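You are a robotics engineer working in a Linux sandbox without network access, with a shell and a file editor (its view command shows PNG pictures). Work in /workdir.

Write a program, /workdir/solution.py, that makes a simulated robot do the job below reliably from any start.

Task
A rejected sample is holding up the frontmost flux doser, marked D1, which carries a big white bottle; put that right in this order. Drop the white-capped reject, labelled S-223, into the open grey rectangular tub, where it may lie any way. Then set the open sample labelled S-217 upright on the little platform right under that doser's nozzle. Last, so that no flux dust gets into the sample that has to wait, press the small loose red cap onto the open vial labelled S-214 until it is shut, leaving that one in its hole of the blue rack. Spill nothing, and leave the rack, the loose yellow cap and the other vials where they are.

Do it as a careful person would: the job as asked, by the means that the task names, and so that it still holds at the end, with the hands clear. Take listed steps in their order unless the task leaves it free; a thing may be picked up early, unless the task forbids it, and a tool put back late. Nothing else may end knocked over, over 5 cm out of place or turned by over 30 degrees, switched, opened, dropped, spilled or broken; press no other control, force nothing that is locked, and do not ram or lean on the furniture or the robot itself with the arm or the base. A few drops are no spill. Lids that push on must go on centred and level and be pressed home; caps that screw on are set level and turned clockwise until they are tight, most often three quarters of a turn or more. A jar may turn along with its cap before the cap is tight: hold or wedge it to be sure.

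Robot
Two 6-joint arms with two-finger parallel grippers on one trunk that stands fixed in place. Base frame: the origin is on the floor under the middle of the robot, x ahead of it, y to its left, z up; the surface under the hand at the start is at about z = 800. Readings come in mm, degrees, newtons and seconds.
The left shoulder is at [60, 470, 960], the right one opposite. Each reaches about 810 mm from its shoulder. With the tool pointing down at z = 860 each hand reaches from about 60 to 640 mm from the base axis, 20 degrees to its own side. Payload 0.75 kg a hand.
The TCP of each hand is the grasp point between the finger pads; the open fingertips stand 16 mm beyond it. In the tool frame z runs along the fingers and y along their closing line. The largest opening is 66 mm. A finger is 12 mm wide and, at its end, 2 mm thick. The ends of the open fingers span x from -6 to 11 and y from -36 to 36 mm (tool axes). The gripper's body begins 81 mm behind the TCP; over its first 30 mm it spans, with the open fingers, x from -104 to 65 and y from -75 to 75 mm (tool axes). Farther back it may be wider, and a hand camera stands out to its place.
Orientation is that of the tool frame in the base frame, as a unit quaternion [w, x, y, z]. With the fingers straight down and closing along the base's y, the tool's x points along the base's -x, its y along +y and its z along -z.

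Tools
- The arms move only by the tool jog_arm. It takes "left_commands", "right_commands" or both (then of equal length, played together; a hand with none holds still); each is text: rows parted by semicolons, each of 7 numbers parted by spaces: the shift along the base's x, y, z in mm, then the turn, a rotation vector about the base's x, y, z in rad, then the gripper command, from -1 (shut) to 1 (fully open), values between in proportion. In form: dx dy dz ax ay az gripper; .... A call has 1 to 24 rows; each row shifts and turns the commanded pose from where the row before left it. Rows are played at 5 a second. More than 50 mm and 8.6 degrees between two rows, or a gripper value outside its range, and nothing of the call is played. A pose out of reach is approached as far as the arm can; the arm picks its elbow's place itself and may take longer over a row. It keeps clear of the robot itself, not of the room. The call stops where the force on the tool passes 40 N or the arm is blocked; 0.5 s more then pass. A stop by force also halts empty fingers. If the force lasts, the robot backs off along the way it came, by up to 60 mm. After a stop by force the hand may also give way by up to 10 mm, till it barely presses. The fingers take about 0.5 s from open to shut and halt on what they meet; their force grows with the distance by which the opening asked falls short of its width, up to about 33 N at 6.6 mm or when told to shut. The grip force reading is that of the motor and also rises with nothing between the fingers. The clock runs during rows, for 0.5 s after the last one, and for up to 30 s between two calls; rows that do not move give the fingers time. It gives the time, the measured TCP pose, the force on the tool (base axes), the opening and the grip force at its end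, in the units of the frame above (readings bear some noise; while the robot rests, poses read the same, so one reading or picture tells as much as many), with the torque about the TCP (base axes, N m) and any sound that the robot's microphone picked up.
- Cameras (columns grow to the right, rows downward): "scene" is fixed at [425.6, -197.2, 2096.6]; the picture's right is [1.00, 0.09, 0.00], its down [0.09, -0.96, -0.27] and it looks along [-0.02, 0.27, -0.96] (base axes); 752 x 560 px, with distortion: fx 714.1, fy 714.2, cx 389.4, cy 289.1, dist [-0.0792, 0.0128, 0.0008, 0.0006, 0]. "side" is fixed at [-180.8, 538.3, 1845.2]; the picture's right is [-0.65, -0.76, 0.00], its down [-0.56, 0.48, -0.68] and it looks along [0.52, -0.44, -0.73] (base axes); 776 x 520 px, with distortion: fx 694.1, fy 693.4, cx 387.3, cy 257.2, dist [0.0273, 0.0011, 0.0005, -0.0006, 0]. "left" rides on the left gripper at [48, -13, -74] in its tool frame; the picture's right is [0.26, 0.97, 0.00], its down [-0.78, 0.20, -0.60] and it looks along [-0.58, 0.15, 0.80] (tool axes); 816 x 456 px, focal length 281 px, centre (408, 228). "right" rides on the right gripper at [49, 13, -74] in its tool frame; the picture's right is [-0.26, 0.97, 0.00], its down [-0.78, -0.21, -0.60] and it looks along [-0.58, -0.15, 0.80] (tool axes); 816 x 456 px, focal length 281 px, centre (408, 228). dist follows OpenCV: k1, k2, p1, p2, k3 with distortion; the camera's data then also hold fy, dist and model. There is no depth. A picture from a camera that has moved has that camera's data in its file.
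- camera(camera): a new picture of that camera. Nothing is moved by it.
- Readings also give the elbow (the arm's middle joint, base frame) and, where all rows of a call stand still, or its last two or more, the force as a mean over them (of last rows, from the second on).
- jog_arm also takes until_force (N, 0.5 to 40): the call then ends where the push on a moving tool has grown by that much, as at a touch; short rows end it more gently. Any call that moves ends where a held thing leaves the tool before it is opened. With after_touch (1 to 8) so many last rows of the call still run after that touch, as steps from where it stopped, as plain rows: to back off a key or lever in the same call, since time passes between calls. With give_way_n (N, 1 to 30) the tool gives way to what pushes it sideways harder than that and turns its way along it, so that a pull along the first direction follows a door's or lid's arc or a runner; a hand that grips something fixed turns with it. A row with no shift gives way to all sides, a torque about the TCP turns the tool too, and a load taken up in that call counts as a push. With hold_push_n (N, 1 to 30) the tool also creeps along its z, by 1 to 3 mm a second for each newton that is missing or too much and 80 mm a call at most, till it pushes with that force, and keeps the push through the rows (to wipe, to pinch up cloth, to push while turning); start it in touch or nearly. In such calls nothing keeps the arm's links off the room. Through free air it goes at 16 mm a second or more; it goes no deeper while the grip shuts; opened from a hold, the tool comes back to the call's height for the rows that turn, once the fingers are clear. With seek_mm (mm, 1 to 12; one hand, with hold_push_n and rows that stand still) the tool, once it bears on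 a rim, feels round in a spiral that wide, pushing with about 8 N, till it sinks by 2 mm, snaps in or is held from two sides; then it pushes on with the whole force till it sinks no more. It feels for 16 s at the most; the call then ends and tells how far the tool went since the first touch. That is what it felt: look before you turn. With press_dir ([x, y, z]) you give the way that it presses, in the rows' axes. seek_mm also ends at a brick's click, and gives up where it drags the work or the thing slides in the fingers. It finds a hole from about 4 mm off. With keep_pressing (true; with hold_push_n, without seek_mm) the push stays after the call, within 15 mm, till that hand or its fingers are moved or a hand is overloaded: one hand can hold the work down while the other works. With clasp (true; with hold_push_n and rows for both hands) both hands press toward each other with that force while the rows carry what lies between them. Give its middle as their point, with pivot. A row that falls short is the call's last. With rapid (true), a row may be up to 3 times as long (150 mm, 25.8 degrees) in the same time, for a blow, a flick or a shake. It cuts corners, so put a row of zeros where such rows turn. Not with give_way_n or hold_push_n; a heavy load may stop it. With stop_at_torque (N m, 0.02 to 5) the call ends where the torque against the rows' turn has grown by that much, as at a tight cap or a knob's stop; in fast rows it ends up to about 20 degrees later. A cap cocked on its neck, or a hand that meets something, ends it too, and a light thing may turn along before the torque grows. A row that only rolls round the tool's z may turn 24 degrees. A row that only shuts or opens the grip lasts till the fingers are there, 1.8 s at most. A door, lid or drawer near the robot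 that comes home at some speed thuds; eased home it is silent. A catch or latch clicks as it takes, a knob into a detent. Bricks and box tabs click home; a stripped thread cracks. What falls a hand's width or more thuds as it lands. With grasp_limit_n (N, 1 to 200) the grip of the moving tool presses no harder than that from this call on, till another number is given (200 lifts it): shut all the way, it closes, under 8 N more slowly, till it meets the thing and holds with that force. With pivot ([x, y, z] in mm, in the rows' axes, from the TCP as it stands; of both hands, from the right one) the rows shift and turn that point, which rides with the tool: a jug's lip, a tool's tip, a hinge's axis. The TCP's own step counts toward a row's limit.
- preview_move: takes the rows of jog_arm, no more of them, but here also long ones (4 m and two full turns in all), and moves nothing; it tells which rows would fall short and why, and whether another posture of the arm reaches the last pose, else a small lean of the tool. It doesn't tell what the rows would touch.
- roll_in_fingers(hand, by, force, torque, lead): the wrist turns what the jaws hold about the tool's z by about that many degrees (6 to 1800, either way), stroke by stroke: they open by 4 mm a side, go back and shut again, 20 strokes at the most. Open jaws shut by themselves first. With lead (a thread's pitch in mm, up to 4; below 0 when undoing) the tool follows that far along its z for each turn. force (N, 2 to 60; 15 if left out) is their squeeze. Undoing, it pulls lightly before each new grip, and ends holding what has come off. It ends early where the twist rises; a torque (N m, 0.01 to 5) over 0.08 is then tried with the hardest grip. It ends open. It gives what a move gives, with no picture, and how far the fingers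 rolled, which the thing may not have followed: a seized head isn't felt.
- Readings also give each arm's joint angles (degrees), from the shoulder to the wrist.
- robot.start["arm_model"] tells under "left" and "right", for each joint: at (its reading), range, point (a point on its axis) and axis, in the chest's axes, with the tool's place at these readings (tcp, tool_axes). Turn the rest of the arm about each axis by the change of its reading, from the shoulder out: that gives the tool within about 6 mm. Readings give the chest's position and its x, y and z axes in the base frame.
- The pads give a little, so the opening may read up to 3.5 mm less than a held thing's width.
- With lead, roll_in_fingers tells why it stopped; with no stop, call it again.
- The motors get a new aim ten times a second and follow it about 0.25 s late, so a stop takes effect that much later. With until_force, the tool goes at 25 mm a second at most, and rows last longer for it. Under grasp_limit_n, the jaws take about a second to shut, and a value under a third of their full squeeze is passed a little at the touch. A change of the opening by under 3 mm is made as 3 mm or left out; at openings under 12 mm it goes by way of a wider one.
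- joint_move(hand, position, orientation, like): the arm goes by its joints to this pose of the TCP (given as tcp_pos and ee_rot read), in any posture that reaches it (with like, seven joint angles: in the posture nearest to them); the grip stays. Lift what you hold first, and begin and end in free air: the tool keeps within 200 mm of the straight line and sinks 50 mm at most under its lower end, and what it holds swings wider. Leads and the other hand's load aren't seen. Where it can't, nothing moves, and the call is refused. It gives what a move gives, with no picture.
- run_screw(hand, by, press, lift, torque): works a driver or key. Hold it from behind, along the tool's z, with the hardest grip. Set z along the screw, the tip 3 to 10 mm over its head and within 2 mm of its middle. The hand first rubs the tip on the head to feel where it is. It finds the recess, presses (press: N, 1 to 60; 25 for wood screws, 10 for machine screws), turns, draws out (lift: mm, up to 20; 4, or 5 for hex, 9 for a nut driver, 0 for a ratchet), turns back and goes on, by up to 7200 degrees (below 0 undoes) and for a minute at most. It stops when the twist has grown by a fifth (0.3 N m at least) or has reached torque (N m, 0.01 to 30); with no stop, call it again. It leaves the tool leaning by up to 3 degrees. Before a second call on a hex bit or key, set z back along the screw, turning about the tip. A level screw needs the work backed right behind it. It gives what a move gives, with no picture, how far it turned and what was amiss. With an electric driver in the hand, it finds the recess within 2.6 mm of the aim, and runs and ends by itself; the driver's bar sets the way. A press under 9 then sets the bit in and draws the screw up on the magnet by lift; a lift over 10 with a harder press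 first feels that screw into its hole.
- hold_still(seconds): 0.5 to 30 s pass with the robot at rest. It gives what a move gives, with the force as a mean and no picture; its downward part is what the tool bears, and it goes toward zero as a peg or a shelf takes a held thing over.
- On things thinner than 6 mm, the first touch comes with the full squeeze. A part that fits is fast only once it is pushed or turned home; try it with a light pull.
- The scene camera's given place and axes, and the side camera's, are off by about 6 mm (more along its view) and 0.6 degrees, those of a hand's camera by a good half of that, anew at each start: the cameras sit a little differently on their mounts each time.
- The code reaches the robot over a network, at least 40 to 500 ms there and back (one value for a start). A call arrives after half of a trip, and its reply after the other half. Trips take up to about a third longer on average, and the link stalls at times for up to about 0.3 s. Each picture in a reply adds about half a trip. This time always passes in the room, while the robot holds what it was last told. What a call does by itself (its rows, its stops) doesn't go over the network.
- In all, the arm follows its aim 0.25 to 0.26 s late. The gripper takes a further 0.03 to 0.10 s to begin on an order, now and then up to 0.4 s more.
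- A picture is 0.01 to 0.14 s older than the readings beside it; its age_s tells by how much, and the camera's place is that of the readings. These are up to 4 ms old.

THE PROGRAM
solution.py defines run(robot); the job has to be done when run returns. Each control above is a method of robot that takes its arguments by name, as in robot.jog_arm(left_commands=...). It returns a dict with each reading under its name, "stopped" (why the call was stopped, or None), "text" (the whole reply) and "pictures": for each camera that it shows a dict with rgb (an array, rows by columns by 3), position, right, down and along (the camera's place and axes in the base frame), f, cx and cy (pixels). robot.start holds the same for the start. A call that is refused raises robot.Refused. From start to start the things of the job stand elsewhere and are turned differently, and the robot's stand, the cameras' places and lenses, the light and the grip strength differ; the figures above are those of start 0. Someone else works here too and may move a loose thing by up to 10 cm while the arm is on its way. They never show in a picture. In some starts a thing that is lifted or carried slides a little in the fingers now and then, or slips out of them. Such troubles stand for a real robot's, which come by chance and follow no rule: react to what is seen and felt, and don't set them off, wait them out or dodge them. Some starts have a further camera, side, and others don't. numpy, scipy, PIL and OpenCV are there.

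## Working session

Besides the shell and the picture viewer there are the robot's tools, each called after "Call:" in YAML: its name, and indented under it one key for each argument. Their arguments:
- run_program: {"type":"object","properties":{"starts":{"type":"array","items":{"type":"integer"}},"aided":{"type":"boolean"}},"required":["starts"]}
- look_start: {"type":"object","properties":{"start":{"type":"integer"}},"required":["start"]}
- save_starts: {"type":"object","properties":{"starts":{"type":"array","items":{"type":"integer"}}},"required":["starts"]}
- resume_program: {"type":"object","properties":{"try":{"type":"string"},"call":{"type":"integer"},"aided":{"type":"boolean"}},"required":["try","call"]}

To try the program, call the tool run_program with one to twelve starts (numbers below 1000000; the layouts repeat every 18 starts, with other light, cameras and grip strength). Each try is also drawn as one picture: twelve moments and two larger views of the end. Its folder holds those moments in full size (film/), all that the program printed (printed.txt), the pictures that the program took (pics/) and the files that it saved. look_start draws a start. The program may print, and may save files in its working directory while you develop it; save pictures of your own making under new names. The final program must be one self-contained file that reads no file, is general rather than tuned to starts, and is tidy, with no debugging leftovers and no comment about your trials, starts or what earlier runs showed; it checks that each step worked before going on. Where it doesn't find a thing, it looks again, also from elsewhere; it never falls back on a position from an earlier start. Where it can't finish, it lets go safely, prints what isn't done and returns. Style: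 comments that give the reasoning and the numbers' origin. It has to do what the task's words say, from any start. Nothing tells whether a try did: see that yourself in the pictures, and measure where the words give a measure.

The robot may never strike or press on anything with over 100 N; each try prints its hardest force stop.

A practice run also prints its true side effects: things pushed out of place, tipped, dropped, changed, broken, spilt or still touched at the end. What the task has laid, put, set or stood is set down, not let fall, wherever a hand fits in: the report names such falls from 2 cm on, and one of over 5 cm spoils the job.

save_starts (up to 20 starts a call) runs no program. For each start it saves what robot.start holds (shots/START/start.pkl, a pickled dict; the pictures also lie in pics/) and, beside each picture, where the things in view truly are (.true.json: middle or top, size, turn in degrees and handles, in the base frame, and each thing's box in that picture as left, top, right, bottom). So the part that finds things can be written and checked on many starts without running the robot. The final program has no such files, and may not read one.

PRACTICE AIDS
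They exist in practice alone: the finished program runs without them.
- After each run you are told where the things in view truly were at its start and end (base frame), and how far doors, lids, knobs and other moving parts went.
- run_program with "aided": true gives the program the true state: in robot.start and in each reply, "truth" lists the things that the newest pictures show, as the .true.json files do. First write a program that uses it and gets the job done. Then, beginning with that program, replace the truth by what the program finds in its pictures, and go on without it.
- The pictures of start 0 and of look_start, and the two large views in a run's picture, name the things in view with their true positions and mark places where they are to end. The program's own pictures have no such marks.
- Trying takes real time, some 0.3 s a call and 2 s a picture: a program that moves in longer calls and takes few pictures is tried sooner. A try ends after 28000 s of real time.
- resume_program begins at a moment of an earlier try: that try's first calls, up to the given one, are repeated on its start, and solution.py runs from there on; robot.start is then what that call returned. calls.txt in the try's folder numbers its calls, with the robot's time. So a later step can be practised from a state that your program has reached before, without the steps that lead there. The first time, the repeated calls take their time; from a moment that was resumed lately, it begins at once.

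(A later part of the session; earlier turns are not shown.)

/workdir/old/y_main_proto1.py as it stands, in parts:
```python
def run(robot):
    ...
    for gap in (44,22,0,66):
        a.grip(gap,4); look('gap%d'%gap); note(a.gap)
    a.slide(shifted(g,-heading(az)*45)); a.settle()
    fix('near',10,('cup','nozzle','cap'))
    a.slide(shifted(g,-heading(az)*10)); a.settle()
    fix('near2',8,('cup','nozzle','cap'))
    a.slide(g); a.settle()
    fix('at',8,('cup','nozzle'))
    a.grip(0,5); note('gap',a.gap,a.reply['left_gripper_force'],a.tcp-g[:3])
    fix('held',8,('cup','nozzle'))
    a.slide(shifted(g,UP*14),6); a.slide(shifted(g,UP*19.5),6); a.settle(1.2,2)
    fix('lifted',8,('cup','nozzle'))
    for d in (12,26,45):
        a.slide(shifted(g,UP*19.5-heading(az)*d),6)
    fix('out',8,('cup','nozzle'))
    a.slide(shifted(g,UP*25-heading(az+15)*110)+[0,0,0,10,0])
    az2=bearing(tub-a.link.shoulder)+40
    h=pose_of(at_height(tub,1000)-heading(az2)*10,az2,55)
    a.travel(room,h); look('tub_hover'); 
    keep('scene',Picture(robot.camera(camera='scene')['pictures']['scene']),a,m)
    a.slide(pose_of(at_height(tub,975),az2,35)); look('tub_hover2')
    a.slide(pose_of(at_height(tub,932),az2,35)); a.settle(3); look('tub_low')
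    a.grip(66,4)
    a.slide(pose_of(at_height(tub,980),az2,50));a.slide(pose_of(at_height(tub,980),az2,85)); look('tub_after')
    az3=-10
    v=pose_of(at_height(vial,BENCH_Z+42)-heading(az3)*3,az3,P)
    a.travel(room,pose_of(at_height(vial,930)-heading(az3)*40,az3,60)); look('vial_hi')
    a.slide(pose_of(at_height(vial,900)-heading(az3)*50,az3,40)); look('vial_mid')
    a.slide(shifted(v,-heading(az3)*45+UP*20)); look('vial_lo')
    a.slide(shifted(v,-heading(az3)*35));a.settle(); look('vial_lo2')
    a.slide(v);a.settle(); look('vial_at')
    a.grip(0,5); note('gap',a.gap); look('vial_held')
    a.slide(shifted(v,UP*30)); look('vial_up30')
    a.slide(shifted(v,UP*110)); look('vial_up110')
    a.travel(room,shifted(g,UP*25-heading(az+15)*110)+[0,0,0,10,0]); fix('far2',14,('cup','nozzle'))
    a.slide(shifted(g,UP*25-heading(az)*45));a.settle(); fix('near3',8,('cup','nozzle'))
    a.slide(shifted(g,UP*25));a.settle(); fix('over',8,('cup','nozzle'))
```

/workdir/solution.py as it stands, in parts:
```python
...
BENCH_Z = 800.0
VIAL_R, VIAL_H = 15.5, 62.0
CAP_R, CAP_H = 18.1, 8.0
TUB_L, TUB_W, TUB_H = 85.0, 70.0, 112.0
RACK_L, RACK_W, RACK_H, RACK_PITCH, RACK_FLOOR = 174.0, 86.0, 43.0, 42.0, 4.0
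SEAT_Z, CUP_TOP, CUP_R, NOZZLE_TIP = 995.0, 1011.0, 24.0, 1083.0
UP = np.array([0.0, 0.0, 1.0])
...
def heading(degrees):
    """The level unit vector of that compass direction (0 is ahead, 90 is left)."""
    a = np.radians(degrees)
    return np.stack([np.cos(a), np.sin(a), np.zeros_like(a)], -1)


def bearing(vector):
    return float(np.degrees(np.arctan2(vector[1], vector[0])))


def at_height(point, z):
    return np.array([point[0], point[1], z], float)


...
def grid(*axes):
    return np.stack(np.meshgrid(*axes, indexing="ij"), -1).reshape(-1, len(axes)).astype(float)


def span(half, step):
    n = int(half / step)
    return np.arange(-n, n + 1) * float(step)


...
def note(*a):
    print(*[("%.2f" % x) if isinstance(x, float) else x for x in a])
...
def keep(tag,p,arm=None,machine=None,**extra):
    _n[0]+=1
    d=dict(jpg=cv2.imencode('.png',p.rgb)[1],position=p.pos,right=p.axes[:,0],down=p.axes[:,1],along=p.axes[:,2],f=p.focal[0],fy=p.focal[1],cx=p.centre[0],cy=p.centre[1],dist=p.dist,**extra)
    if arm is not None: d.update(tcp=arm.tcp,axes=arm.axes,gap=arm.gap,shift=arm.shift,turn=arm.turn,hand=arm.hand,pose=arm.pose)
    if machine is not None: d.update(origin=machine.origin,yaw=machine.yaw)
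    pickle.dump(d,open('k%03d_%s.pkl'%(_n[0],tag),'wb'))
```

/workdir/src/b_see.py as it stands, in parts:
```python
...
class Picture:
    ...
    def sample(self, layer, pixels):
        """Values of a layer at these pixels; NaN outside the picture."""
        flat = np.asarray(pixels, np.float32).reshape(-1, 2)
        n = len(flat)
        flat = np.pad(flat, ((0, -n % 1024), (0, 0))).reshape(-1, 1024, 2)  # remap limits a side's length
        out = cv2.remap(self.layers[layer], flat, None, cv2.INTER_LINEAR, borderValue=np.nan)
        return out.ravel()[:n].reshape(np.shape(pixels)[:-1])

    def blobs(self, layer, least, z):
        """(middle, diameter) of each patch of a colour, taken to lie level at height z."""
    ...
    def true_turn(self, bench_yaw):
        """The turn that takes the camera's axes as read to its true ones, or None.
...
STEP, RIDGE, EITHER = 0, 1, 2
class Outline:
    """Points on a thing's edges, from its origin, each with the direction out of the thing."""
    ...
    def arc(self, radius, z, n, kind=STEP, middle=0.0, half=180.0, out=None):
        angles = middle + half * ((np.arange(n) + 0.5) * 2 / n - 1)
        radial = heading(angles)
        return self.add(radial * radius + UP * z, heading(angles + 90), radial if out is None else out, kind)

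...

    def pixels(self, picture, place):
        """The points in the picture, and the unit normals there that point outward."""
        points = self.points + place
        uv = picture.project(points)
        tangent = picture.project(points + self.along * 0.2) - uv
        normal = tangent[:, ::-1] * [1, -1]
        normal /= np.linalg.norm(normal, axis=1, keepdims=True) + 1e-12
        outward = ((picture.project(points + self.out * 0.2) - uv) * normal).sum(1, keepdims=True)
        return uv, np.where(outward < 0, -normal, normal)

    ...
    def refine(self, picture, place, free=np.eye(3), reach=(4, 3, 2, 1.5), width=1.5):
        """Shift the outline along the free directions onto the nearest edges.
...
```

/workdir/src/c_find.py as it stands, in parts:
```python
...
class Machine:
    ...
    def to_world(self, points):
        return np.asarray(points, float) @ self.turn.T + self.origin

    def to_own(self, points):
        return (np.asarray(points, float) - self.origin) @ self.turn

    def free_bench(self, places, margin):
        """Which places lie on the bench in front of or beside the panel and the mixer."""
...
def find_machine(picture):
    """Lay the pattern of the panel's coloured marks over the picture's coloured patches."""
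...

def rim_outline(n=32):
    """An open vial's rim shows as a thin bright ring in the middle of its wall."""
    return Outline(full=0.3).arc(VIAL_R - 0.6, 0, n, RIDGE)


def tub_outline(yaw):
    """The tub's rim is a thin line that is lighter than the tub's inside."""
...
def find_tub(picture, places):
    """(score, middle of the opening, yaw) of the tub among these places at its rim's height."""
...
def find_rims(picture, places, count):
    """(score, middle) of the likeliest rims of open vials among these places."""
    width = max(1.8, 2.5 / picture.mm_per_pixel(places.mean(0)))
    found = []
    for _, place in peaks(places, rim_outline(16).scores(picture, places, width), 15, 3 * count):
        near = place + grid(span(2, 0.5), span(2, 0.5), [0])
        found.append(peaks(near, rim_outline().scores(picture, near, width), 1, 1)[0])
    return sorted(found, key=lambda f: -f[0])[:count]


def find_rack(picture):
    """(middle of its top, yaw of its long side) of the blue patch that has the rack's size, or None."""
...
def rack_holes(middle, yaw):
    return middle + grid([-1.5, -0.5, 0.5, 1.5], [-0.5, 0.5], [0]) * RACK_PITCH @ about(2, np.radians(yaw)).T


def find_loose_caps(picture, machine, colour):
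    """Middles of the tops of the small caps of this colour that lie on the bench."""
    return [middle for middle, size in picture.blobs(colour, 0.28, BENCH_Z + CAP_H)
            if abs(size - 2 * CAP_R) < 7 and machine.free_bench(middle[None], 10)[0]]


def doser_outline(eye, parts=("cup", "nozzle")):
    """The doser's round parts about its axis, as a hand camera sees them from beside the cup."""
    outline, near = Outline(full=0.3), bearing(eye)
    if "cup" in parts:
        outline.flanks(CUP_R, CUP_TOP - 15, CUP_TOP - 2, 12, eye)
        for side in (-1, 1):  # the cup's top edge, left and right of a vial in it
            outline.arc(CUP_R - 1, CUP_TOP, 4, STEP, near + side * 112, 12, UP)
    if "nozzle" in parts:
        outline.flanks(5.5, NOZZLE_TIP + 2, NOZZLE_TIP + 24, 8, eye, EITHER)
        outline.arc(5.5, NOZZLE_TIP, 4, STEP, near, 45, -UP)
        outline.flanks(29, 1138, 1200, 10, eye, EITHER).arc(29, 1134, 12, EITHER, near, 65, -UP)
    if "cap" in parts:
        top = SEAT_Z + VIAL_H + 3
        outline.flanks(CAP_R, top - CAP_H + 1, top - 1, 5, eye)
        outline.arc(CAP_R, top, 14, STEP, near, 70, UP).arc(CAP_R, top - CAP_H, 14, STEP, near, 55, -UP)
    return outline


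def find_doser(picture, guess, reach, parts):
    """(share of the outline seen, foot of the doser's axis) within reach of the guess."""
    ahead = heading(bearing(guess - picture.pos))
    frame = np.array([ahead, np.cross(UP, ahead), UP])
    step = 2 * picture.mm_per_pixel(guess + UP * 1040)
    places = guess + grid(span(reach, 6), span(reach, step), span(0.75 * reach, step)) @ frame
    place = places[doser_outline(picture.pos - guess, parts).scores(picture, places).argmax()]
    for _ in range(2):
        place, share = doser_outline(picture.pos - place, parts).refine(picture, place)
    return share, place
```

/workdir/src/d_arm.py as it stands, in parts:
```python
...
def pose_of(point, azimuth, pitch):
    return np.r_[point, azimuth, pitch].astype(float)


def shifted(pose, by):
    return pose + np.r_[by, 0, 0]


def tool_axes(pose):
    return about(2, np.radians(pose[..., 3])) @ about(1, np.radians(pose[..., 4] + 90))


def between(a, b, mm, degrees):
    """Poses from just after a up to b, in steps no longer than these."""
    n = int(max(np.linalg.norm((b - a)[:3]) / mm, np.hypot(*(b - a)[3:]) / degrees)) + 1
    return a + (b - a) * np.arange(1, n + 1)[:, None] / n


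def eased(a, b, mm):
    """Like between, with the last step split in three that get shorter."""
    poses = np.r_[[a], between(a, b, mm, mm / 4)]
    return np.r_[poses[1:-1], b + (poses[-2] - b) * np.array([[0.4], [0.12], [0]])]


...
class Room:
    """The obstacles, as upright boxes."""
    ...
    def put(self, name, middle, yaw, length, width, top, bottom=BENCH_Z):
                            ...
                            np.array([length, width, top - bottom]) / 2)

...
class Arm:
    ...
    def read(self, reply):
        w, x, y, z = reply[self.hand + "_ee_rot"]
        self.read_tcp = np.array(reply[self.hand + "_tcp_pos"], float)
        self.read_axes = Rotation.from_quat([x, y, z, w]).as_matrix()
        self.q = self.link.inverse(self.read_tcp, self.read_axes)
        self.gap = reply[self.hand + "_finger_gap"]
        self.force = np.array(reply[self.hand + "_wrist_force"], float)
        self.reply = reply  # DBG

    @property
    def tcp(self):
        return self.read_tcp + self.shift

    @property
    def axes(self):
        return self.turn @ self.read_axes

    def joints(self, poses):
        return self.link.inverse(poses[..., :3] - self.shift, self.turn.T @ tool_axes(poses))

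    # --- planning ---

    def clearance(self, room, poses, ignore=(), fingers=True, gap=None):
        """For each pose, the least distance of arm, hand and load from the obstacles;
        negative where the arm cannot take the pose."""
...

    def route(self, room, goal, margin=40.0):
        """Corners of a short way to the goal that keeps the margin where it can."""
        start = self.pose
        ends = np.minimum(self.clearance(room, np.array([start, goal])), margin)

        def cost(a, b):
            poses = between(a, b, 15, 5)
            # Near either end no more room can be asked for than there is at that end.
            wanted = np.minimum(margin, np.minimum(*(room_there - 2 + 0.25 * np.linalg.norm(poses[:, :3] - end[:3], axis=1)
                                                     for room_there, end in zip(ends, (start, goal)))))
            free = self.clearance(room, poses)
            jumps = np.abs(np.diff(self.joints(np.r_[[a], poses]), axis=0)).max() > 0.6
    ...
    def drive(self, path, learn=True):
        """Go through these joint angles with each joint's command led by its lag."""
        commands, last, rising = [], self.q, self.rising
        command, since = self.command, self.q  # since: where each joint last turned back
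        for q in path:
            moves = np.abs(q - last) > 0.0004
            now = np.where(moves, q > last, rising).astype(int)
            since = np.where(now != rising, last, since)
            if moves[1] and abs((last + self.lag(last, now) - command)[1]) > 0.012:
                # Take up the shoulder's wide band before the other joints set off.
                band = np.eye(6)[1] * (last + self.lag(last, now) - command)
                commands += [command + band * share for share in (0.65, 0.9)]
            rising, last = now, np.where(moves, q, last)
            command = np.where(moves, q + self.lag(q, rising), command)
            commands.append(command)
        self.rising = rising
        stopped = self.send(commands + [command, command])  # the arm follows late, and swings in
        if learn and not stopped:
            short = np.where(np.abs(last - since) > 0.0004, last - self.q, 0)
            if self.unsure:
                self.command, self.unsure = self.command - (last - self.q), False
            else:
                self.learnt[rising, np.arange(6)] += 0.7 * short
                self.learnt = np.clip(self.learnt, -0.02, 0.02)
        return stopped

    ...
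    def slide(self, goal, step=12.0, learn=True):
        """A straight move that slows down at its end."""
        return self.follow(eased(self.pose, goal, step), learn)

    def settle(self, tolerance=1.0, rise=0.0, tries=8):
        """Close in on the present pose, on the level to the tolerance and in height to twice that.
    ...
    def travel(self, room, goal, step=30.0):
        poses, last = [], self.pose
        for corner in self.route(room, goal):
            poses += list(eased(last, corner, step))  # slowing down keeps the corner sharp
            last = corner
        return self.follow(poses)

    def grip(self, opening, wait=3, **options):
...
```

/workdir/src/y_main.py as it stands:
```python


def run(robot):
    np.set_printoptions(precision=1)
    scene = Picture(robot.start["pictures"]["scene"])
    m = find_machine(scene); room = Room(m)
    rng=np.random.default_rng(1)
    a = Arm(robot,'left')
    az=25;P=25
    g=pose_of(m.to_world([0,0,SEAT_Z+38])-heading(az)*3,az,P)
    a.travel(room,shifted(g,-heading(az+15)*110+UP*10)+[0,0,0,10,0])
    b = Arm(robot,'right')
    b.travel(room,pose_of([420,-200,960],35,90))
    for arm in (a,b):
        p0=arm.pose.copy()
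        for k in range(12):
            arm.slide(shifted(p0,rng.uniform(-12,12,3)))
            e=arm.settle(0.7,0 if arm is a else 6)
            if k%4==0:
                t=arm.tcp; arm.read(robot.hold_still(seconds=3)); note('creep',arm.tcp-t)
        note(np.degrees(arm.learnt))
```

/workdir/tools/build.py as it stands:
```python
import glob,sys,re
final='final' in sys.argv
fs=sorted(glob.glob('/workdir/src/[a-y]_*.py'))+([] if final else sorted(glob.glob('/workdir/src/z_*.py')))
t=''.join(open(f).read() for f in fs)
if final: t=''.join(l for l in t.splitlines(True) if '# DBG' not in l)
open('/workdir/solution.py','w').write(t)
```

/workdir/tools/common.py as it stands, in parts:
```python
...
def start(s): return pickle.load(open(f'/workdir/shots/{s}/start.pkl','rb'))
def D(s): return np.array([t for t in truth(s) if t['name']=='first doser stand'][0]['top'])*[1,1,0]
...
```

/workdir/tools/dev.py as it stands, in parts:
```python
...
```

View /workdir/view/a.png

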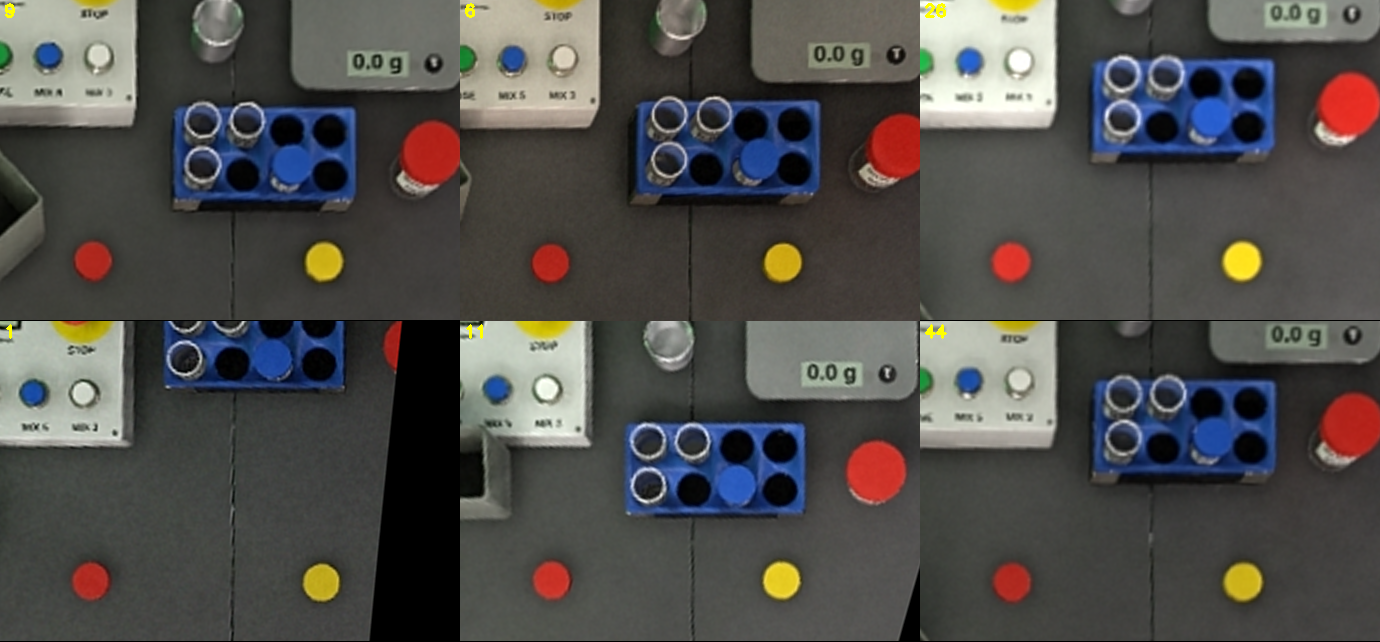

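```bash
cd /workdir && python3 - <<'E'
t=open('src/b_see.py').read()
t=t.replace('''    def pixels(self, picture, place):''','''    def drum(self, radius, z0, z1, n, eye):
        """The silhouette of an upright cylinder as seen from above."""
        level = max(np.hypot(eye[0], eye[1]), radius)
        half = np.degrees(np.arccos(radius / level))
        self.arc(radius, z1, round(n * (1 - half / 180)), STEP, bearing(eye) + 180, 180 - half)
        return self.arc(radius, z0, round(n * half / 180), STEP, bearing(eye), half)

    def turned(self, turn):
        self.points, self.along, self.out = (v @ turn.T for v in (self.points, self.along, self.out))
        return self

    def pixels(self, picture, place):''')
t+='''

def locate(picture, outline_from, guess, reach, rise=None):
    """(share of the outline seen, origin) of a thing within reach of the guess, and within
    rise of its height. outline_from(eye) gives its outline as seen from there."""
    outline = outline_from(picture.pos - guess)
    view = guess + outline.points.mean(0) - picture.pos
    distance = np.linalg.norm(view)
    across = heading(bearing(view) + 90)
    frame = np.array([view / distance, across, np.cross(view / distance, across)])
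    step = max(2 * distance / picture.focal[0], reach / 40)
    shifts = grid(span(reach, min(0.04 * distance, reach)), span(reach, step), span(reach, step)) @ frame
    places = guess + shifts[np.abs(shifts[:, 2]) <= (rise or reach)]
    place = places[outline.scores(picture, places).argmax()]
    for _ in range(2):
        place, share = outline_from(picture.pos - place).refine(picture, place)
    return share, place
'''
open('src/b_see.py','w').write(t)
t=open('src/c_find.py').read()
t=t[:t.index('def find_doser(')].rstrip()+'\n'
i=t.index('def find_loose_caps');j=t.index('def doser_outline')
t=t[:i]+'''def cap_outline(eye, colour="red"):
    """A cap's silhouette, from the middle of its top."""
    return Outline(colour, full=0.3).drum(CAP_R, -CAP_H, 0, 48, eye)


def find_loose_cap(picture, machine, colour):
    """The middle of the top of the small round cap of this colour on the bench, or None."""
    best = (0.7, None)
    for middle, size in picture.blobs(colour, 0.28, BENCH_Z + CAP_H):
        # Blur makes a bright patch on the dark bench look some 6 mm wider.
        if abs(size - 2 * CAP_R - 6) < 8 and machine.free_bench(middle[None], 10)[0]:
            near = middle + grid(span(4, 0.5), span(4, 0.5), [0])
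            scores = cap_outline(picture.pos - middle, colour).scores(picture, near, 2.5)
            if scores.max() > best[0]:
                best = (scores.max(), near[scores > scores.max() - 0.02].mean(0))
    return best[1]


'''+t[j:]
t=t.replace('''def rim_outline(n=32):''','''def rim_outline(eye=None, n=32):''').replace('rim_outline(16)','rim_outline(n=16)')
open('src/c_find.py','w').write(t)

t=open('src/d_arm.py').read()
t=t.replace('''    def joints(self, poses):''','''    @property
    def here(self):
        """The pose that the hand is at."""
        azimuth = self.pose[3] + (bearing(self.axes[:, 1]) - 90 - self.pose[3] + 180) % 360 - 180
        fingers = self.axes[:, 2]
        return pose_of(self.tcp, azimuth, np.degrees(np.arctan2(-fingers[2], fingers @ heading(azimuth))))

    def joints(self, poses):''')
t=t.replace("        start = self.pose\n","        start = self.here\n").replace("eased(self.pose, goal, step)","eased(self.here, goal, step)").replace("poses, last = [], self.pose","poses, last = [], self.here")
t=t.replace('''    def route(self''','''    def best(self, room, plans, ignore=(), cost=0.0, enough=25.0, **hull):
        """(clearance, plan) of the best of these plans, each a list of poses."""
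        plans = np.array(plans)
        free = self.clearance(room, plans, ignore, **hull).min(1)
        slack = self.link.slack(self.joints(plans)).min(1)
        k = (np.minimum(free, enough) + 0.4 * np.minimum(slack, 20) - cost).argmax()
        return float(free[k]), plans[k]

    def route(self''')
t=t.replace("+= 0.7 * short","+= 0.6 * short")
t=t.replace('''def between(a''','''def aimed(point, azimuth, pitch, held):
    """The pose that puts a place on the tool (held, in tool axes) at this point."""
    pose = pose_of(point, azimuth, pitch)
    return shifted(pose, -tool_axes(pose) @ held)


def between(a''')
open('src/d_arm.py','w').write(t)
E
cat > src/e_job.py <<'E'


# ---------------------------------------------------------------------------
# The job
# ---------------------------------------------------------------------------
SIDE_PITCH = 25.0
CUP_BOX = 10


class Job:
    def __init__(self, robot):
        self.robot = robot
        self.left, self.right = Arm(robot, "left"), Arm(robot, "right")
        self.machine = find_machine(Picture(robot.start["pictures"]["scene"]))
        self.room = Room(self.machine)

    def look(self, arm, tag):
        picture = Picture(self.robot.camera(camera=arm.hand)["pictures"][arm.hand])
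        turn = picture.true_turn(self.machine.yaw)
        if turn is not None:
            arm.turn = turn
        picture.pos = arm.tcp + arm.turn @ (picture.pos - arm.read_tcp)
        picture.axes = arm.turn @ picture.axes
        note(tag, "turn", None if turn is None else np.degrees(Rotation.from_matrix(turn).as_rotvec()))  # DBG
        keep(tag, picture, arm, self.machine, truth=arm.reply.get("truth"))  # DBG
        return picture

    def park(self, arm):
        side = np.sign(arm.link.shoulder[1])
        arm.travel(self.room, pose_of([230, 520 * side, 1150], 0, 90))

    def survey(self):
        picture = Picture(self.robot.camera(camera="scene")["pictures"]["scene"])
        keep("scene", picture, None, self.machine)  # DBG
        m, room = self.machine, self.room
        places = m.to_world(grid(np.arange(-520, -40, 3), np.arange(-850, 150, 3), [BENCH_Z + TUB_H]))
        score, self.tub, self.tub_yaw = find_tub(picture, places[m.free_bench(places, 25)])
        room.put("tub", self.tub, self.tub_yaw, TUB_L, TUB_W, BENCH_Z + TUB_H)
        places = m.to_world(grid(np.arange(-520, -40, 2), np.arange(-430, 150, 2), [BENCH_Z + VIAL_H]))
        score, self.sample = find_rims(picture, places[m.free_bench(places, 10)], 1)[0]
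        room.put("sample", self.sample, 0, 31, 31, BENCH_Z + VIAL_H)
        self.cap = find_loose_cap(picture, m, "red")
        rack = find_rack(picture)
        room.put("rack", *rack, RACK_L, RACK_W, 870)
        places = (rack_holes(*rack)[:, None] + grid(span(6, 1.5), span(6, 1.5), [23])).reshape(-1, 3)
        rims = [p for s, p in find_rims(picture, places, 5) if s > 0.55]
        self.waiting = min(rims, key=lambda p: m.to_own(p)[0])

    def fix_on_doser(self, tag, reach, parts):
        arm = self.left
        picture = self.look(arm, tag)
        share, foot = locate(picture, lambda eye: doser_outline(eye, parts), self.machine.origin, reach, 0.6 * reach)
        arm.shift = arm.shift + self.machine.origin - foot
        note(tag, share, "off", foot - self.machine.origin, "shift", arm.shift)  # DBG
        return picture

    def doser_plan(self, height):
        seat = self.machine.origin + UP * (SEAT_Z + height)
        plans = [[pose_of(seat - heading(az) * (4 + back) + UP * up, az, SIDE_PITCH) for back, up in ((0, 0), (0, 21), (45, 21))]
                 for az in np.arange(0, 61, 2.5) + self.machine.yaw]
        free, plan = self.left.best(self.room, plans, [CUP_BOX, 11, 12, 13], enough=40)
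        note("doser plan", free, plan[0])  # DBG
        return plan[0]

    def take_reject(self):
        arm = self.left
        axis = self.machine.origin + UP * 1055
        free, (view,) = arm.best(self.room, [[pose_of(axis - heading(az) * 130, az, SIDE_PITCH)] for az in range(10, 70, 5)], enough=60)
        note("view", free, view)  # DBG
        arm.travel(self.room, view)
        self.fix_on_doser("far", 40, ("cup", "nozzle", "cap"))
        grasp = self.doser_plan(40)
        back = -heading(grasp[3])
        arm.travel(self.room, shifted(grasp, back * 50))
        self.fix_on_doser("near", 10, ("cup", "nozzle", "cap"))
        arm.slide(grasp)
        self.fix_on_doser("at", 8, ("cup", "nozzle", "cap"))
        arm.settle(1.5)
        arm.grip(0, 5)
        self.fix_on_doser("held", 8, ("cup", "nozzle", "cap"))
        note("gap", arm.gap, arm.reply["left_gripper_force"])  # DBG
        arm.slide(shifted(arm.here, UP * 20), 6)
        self.look(arm, "lifted")
        arm.slide(shifted(arm.pose, back * 50), 8)
        self.look(arm, "out")
        arm.load = grid([-25, 45], [-18, 18], [-20, 25])

    def drop_reject(self):
        arm = self.left
        out = bearing(self.tub - arm.link.shoulder)
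        options = grid(out + span(60, 10), [90, 80, 70, 60])
        plans = [[aimed(self.tub, az, pitch, [25, 0, 150]), pose_of(self.tub + UP * 70, az, 45), pose_of(self.tub + UP * 30, az, 38)] for az, pitch in options]
        free, (view, hover, low) = arm.best(self.room, plans, ["tub"], (90 - options[:, 1]) * 0.2 + np.abs(options[:, 0] - out - 30) * 0.05, enough=40)
        note("tub plan", free, view)  # DBG
        arm.travel(self.room, view)
        picture = self.look(arm, "tub_view")
        share, place = locate(picture, lambda eye: tub_outline(self.tub_yaw), self.tub, 25, 10)
        note("tub", share, place - self.tub)  # DBG
        arm.slide(hover, 25)
        self.look(arm, "tub_hover")
        arm.slide(low)
        self.look(arm, "tub_low")
        arm.grip(66, 4)
        arm.load = np.zeros((0, 3))
        arm.slide(hover)
        arm.slide(aimed(self.tub, view[3], view[4], [25, 0, 90]), 25)
        self.look(arm, "tub_after")

    def side_plan(self, rim):
        arm = self.left
        azimuths = np.arange(-90, 100, 5)
        plans = [[pose_of(rim + UP * (48 - VIAL_H + up) - heading(az) * 4, az, SIDE_PITCH) for up in (-2, 25, 55)] for az in azimuths]
        return arm.best(self.room, plans, ["sample", "bench"], gap=56)

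    def find_sample(self, tag, reach):
        picture = self.look(self.left, tag)
        share, place = locate(picture, rim_outline, self.sample, reach, min(reach, 12))
        self.left.shift = self.left.shift + self.sample - place
        note(tag, share, "off", place - self.sample, "shift", self.left.shift)  # DBG

    def take_sample(self):
        arm = self.left
        free, (grasp, _, above) = self.side_plan(self.sample)
        grasp = shifted(grasp, UP * 2)
        note("side plan", free, grasp)  # DBG
        arm.grip(56, 1)
        arm.travel(self.room, aimed(self.sample, grasp[3], 50, [0, 0, 90]))
        self.find_sample("vial_view", 25)
        arm.slide(above)
        self.find_sample("vial_above", 10)
        arm.slide(grasp)
        arm.settle(1.5, 4)
        self.look(arm, "vial_at")
        self.held = arm.axes.T @ (at_height(self.sample, BENCH_Z) - arm.tcp)
        arm.grip(0, 5)
        note("gap", arm.gap, self.held)  # DBG
        self.look(arm, "vial_held")
        arm.slide(shifted(grasp, UP * 30))
        self.look(arm, "vial_up30")
        arm.load = grid([-25, 45], [-18, 18], [-20, 35])
        del self.room.boxes["sample"]

    def set_sample(self):
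        arm = self.left
        seated = self.doser_plan(48)
        back = -heading(seated[3])
        arm.travel(self.room, shifted(seated, back * 60 + UP * 21))
        self.fix_on_doser("near2", 14, ("cup", "nozzle"))
        hover = aimed(self.machine.origin + UP * (SEAT_Z + 21), seated[3], SIDE_PITCH, self.held)
        arm.slide(shifted(hover, back * 25))
        self.fix_on_doser("near3", 6, ("cup", "nozzle"))
        arm.slide(hover, 8)
        self.fix_on_doser("over", 6, ("cup", "nozzle"))
        arm.settle(1.0)
        self.look(arm, "over2")
        arm.slide(shifted(hover, -UP * 11), 4)
        self.look(arm, "half")
        arm.slide(shifted(hover, -UP * 23), 4, learn=False)
        self.look(arm, "down")
        arm.grip(50, 4)
        arm.load = np.zeros((0, 3))
        self.look(arm, "open")
        arm.slide(shifted(seated, back * 50))
        self.look(arm, "after")
        self.park(arm)


def run(robot):
    job = Job(robot)
    job.park(job.left); job.park(job.right)
    job.survey()
    job.take_reject()
    job.drop_reject()
    job.take_sample()
    job.set_sample()
E
rm src/y_main.py; python3 tools/build.py; cat > tools/fake.py <<'E'
exec(open('/workdir/tools/dev.py').read())
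import solution
solution.keep=lambda *a,**k:None
class Fake:
    def __init__(s,n): s.start=start(n)
    def camera(s,camera): return s.start
E
python3 - <<'E'
exec(open('/workdir/tools/fake.py').read())
solution.note=lambda *a:None
for s in range(18):
    j=Job(Fake(s if s!=17 else 35)); j.survey(); o=[s,D(s)[:2],j.cap is not None,j.sample[:2],j.tub[:2]]
    for P in (25,28,31):
        solution.SIDE_PITCH=P
        f,pl=j.side_plan(j.sample); g=j.doser_plan(48)
        o+=['| %3.0f az%4.0f d%3.0f %3.0f %3.0f'%(f,pl[0][3],g[3],j.left.clearance(j.room,shifted(g,UP*21),[10,11,12,13]),j.left.clearance(j.room,shifted(g,UP*21),[10]))]
    print(*o)
E
```

```text
0 [706. 320.] True [336. 207.] [365.7 122.9] |  24 az -80 d 17  28  19 |  24 az -80 d 15  23  13 |  24 az -80 d 15  19   7
1 [706. 420.] True [457.3 309.1] [352.5 203.9] |  -3 az  -5 d 32  28  20 |  -3 az  -5 d 29  23  13 |  -2 az  -5 d 32  17   9
2 [756. 470.] True [426.3 267.8] [421.2 351.8] |  20 az  90 d 32  28  20 |  20 az  90 d 27  23  13 |  22 az  95 d 14  19   7
3 [706. 220.] True [400.7  47.7] [348.4 -94.4] |  25 az -80 d 15  20  20 |  25 az -80 d 10  14  14 |  26 az -80 d 10  14   8
4 [706. 270.] True [360.8 141.5] [447.4 -78.4] |  57 az -90 d 17  28  19 |  58 az -90 d 14  23  13 |  58 az -90 d 14  19   7
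5 [706. 320.] True [321.7 206.9] [399.  113.9] |  43 az  20 d 17  28  19 |  44 az  15 d 14  23  13 |  44 az  15 d 14  19   7
6 [706. 320.] True [342.  172.6] [430.2  59.2] |  68 az   5 d 18  28  19 |  68 az   0 d 15  23  13 |  68 az   0 d 15  19   7
7 [706. 220.] True [420.9 106.7] [301.   86.1] |  17 az -70 d 17  28  19 |  16 az -70 d 14  23  13 |  14 az -70 d 12  20   8
8 [706. 320.] True [434.3 197.1] [268.6  68.3] |  27 az   5 d 17  28  19 |  39 az   0 d 14  23  13 |  41 az  -5 d 14  19   7
9 [706. 320.] True [299.9 184.7] [385.9  37.5] |  68 az  15 d 17  28  19 |  68 az  10 d 14  23  13 |  68 az  10 d 14  19   7
10 [756. 370.] True [388.7 170.9] [411.3  75.8] |  35 az -90 d 17  28  19 |  35 az -90 d 15  23  13 |  35 az -90 d  2  19   9
11 [706. 370.] True [373.7 238.2] [445.7  73.3] |  67 az  25 d 32  28  20 |  38 az -90 d 30  23  13 |  38 az -90 d 15  19   7
12 [706. 320.] True [344.4 198.3] [228.4 208. ] |  22 az  85 d 32  28  20 |  26 az  90 d 30  23  13 |  31 az  95 d 15  19   7
13 [706. 220.] True [418.6 114.8] [355.5  -4.3] |  29 az -15 d 17  28  19 |  28 az -15 d 15  23  13 |  27 az -15 d 12  20   8
14 [706. 220.] True [376.9  21.4] [277.7 -98.1] |  39 az -90 d 17  28  19 |  39 az -90 d 14  23  13 |  39 az -90 d 12  20   8
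15 [706. 320.] True [288.1  80. ] [358.1  -5.2] |  25 az  20 d 16  28  19 |  31 az -20 d 14  23  13 |  37 az -90 d 14  19   7
16 [756. 320.] True [334.8  55.2] [460.7  21. ] |  47 az -90 d 17  28  19 |  46 az -90 d 15  23  13 |  45 az -90 d  2  19   9
17 [706. 220.] True [353.   91.2] [290.2 -28.2] |  48 az -90 d 17  28  19 |  49 az -90 d 15  23  13 |  49 az -90 d 12  20   8
```

```bash
cd /workdir && sed -i 's/\[CUP_BOX, 11, 12, 13\], enough=40/[CUP_BOX, 11, 12, 13, 14, 15], enough=50/' src/e_job.py && python3 tools/build.py && cat > tools/log.py <<'E'
import sys,glob,re
n=sys.argv[1] if len(sys.argv)>1 else '1'
fs=sorted(glob.glob('/workdir/runs/*'))
fs=fs[-int(n):] if n.isdigit() and len(n)<3 else [f for f in fs if f.split('/')[-1].startswith(n)]
skip=sys.argv[2] if len(sys.argv)>2 else r'^   +(follow|trim)| turn \['
for f in fs:
    print('==',f.split('/')[-1])
    for l in open(f+'/printed.txt'):
        if not re.search(skip,l): print(re.sub(r' +',' ',l.rstrip())[:230])
E
```

```text
(no output)
```

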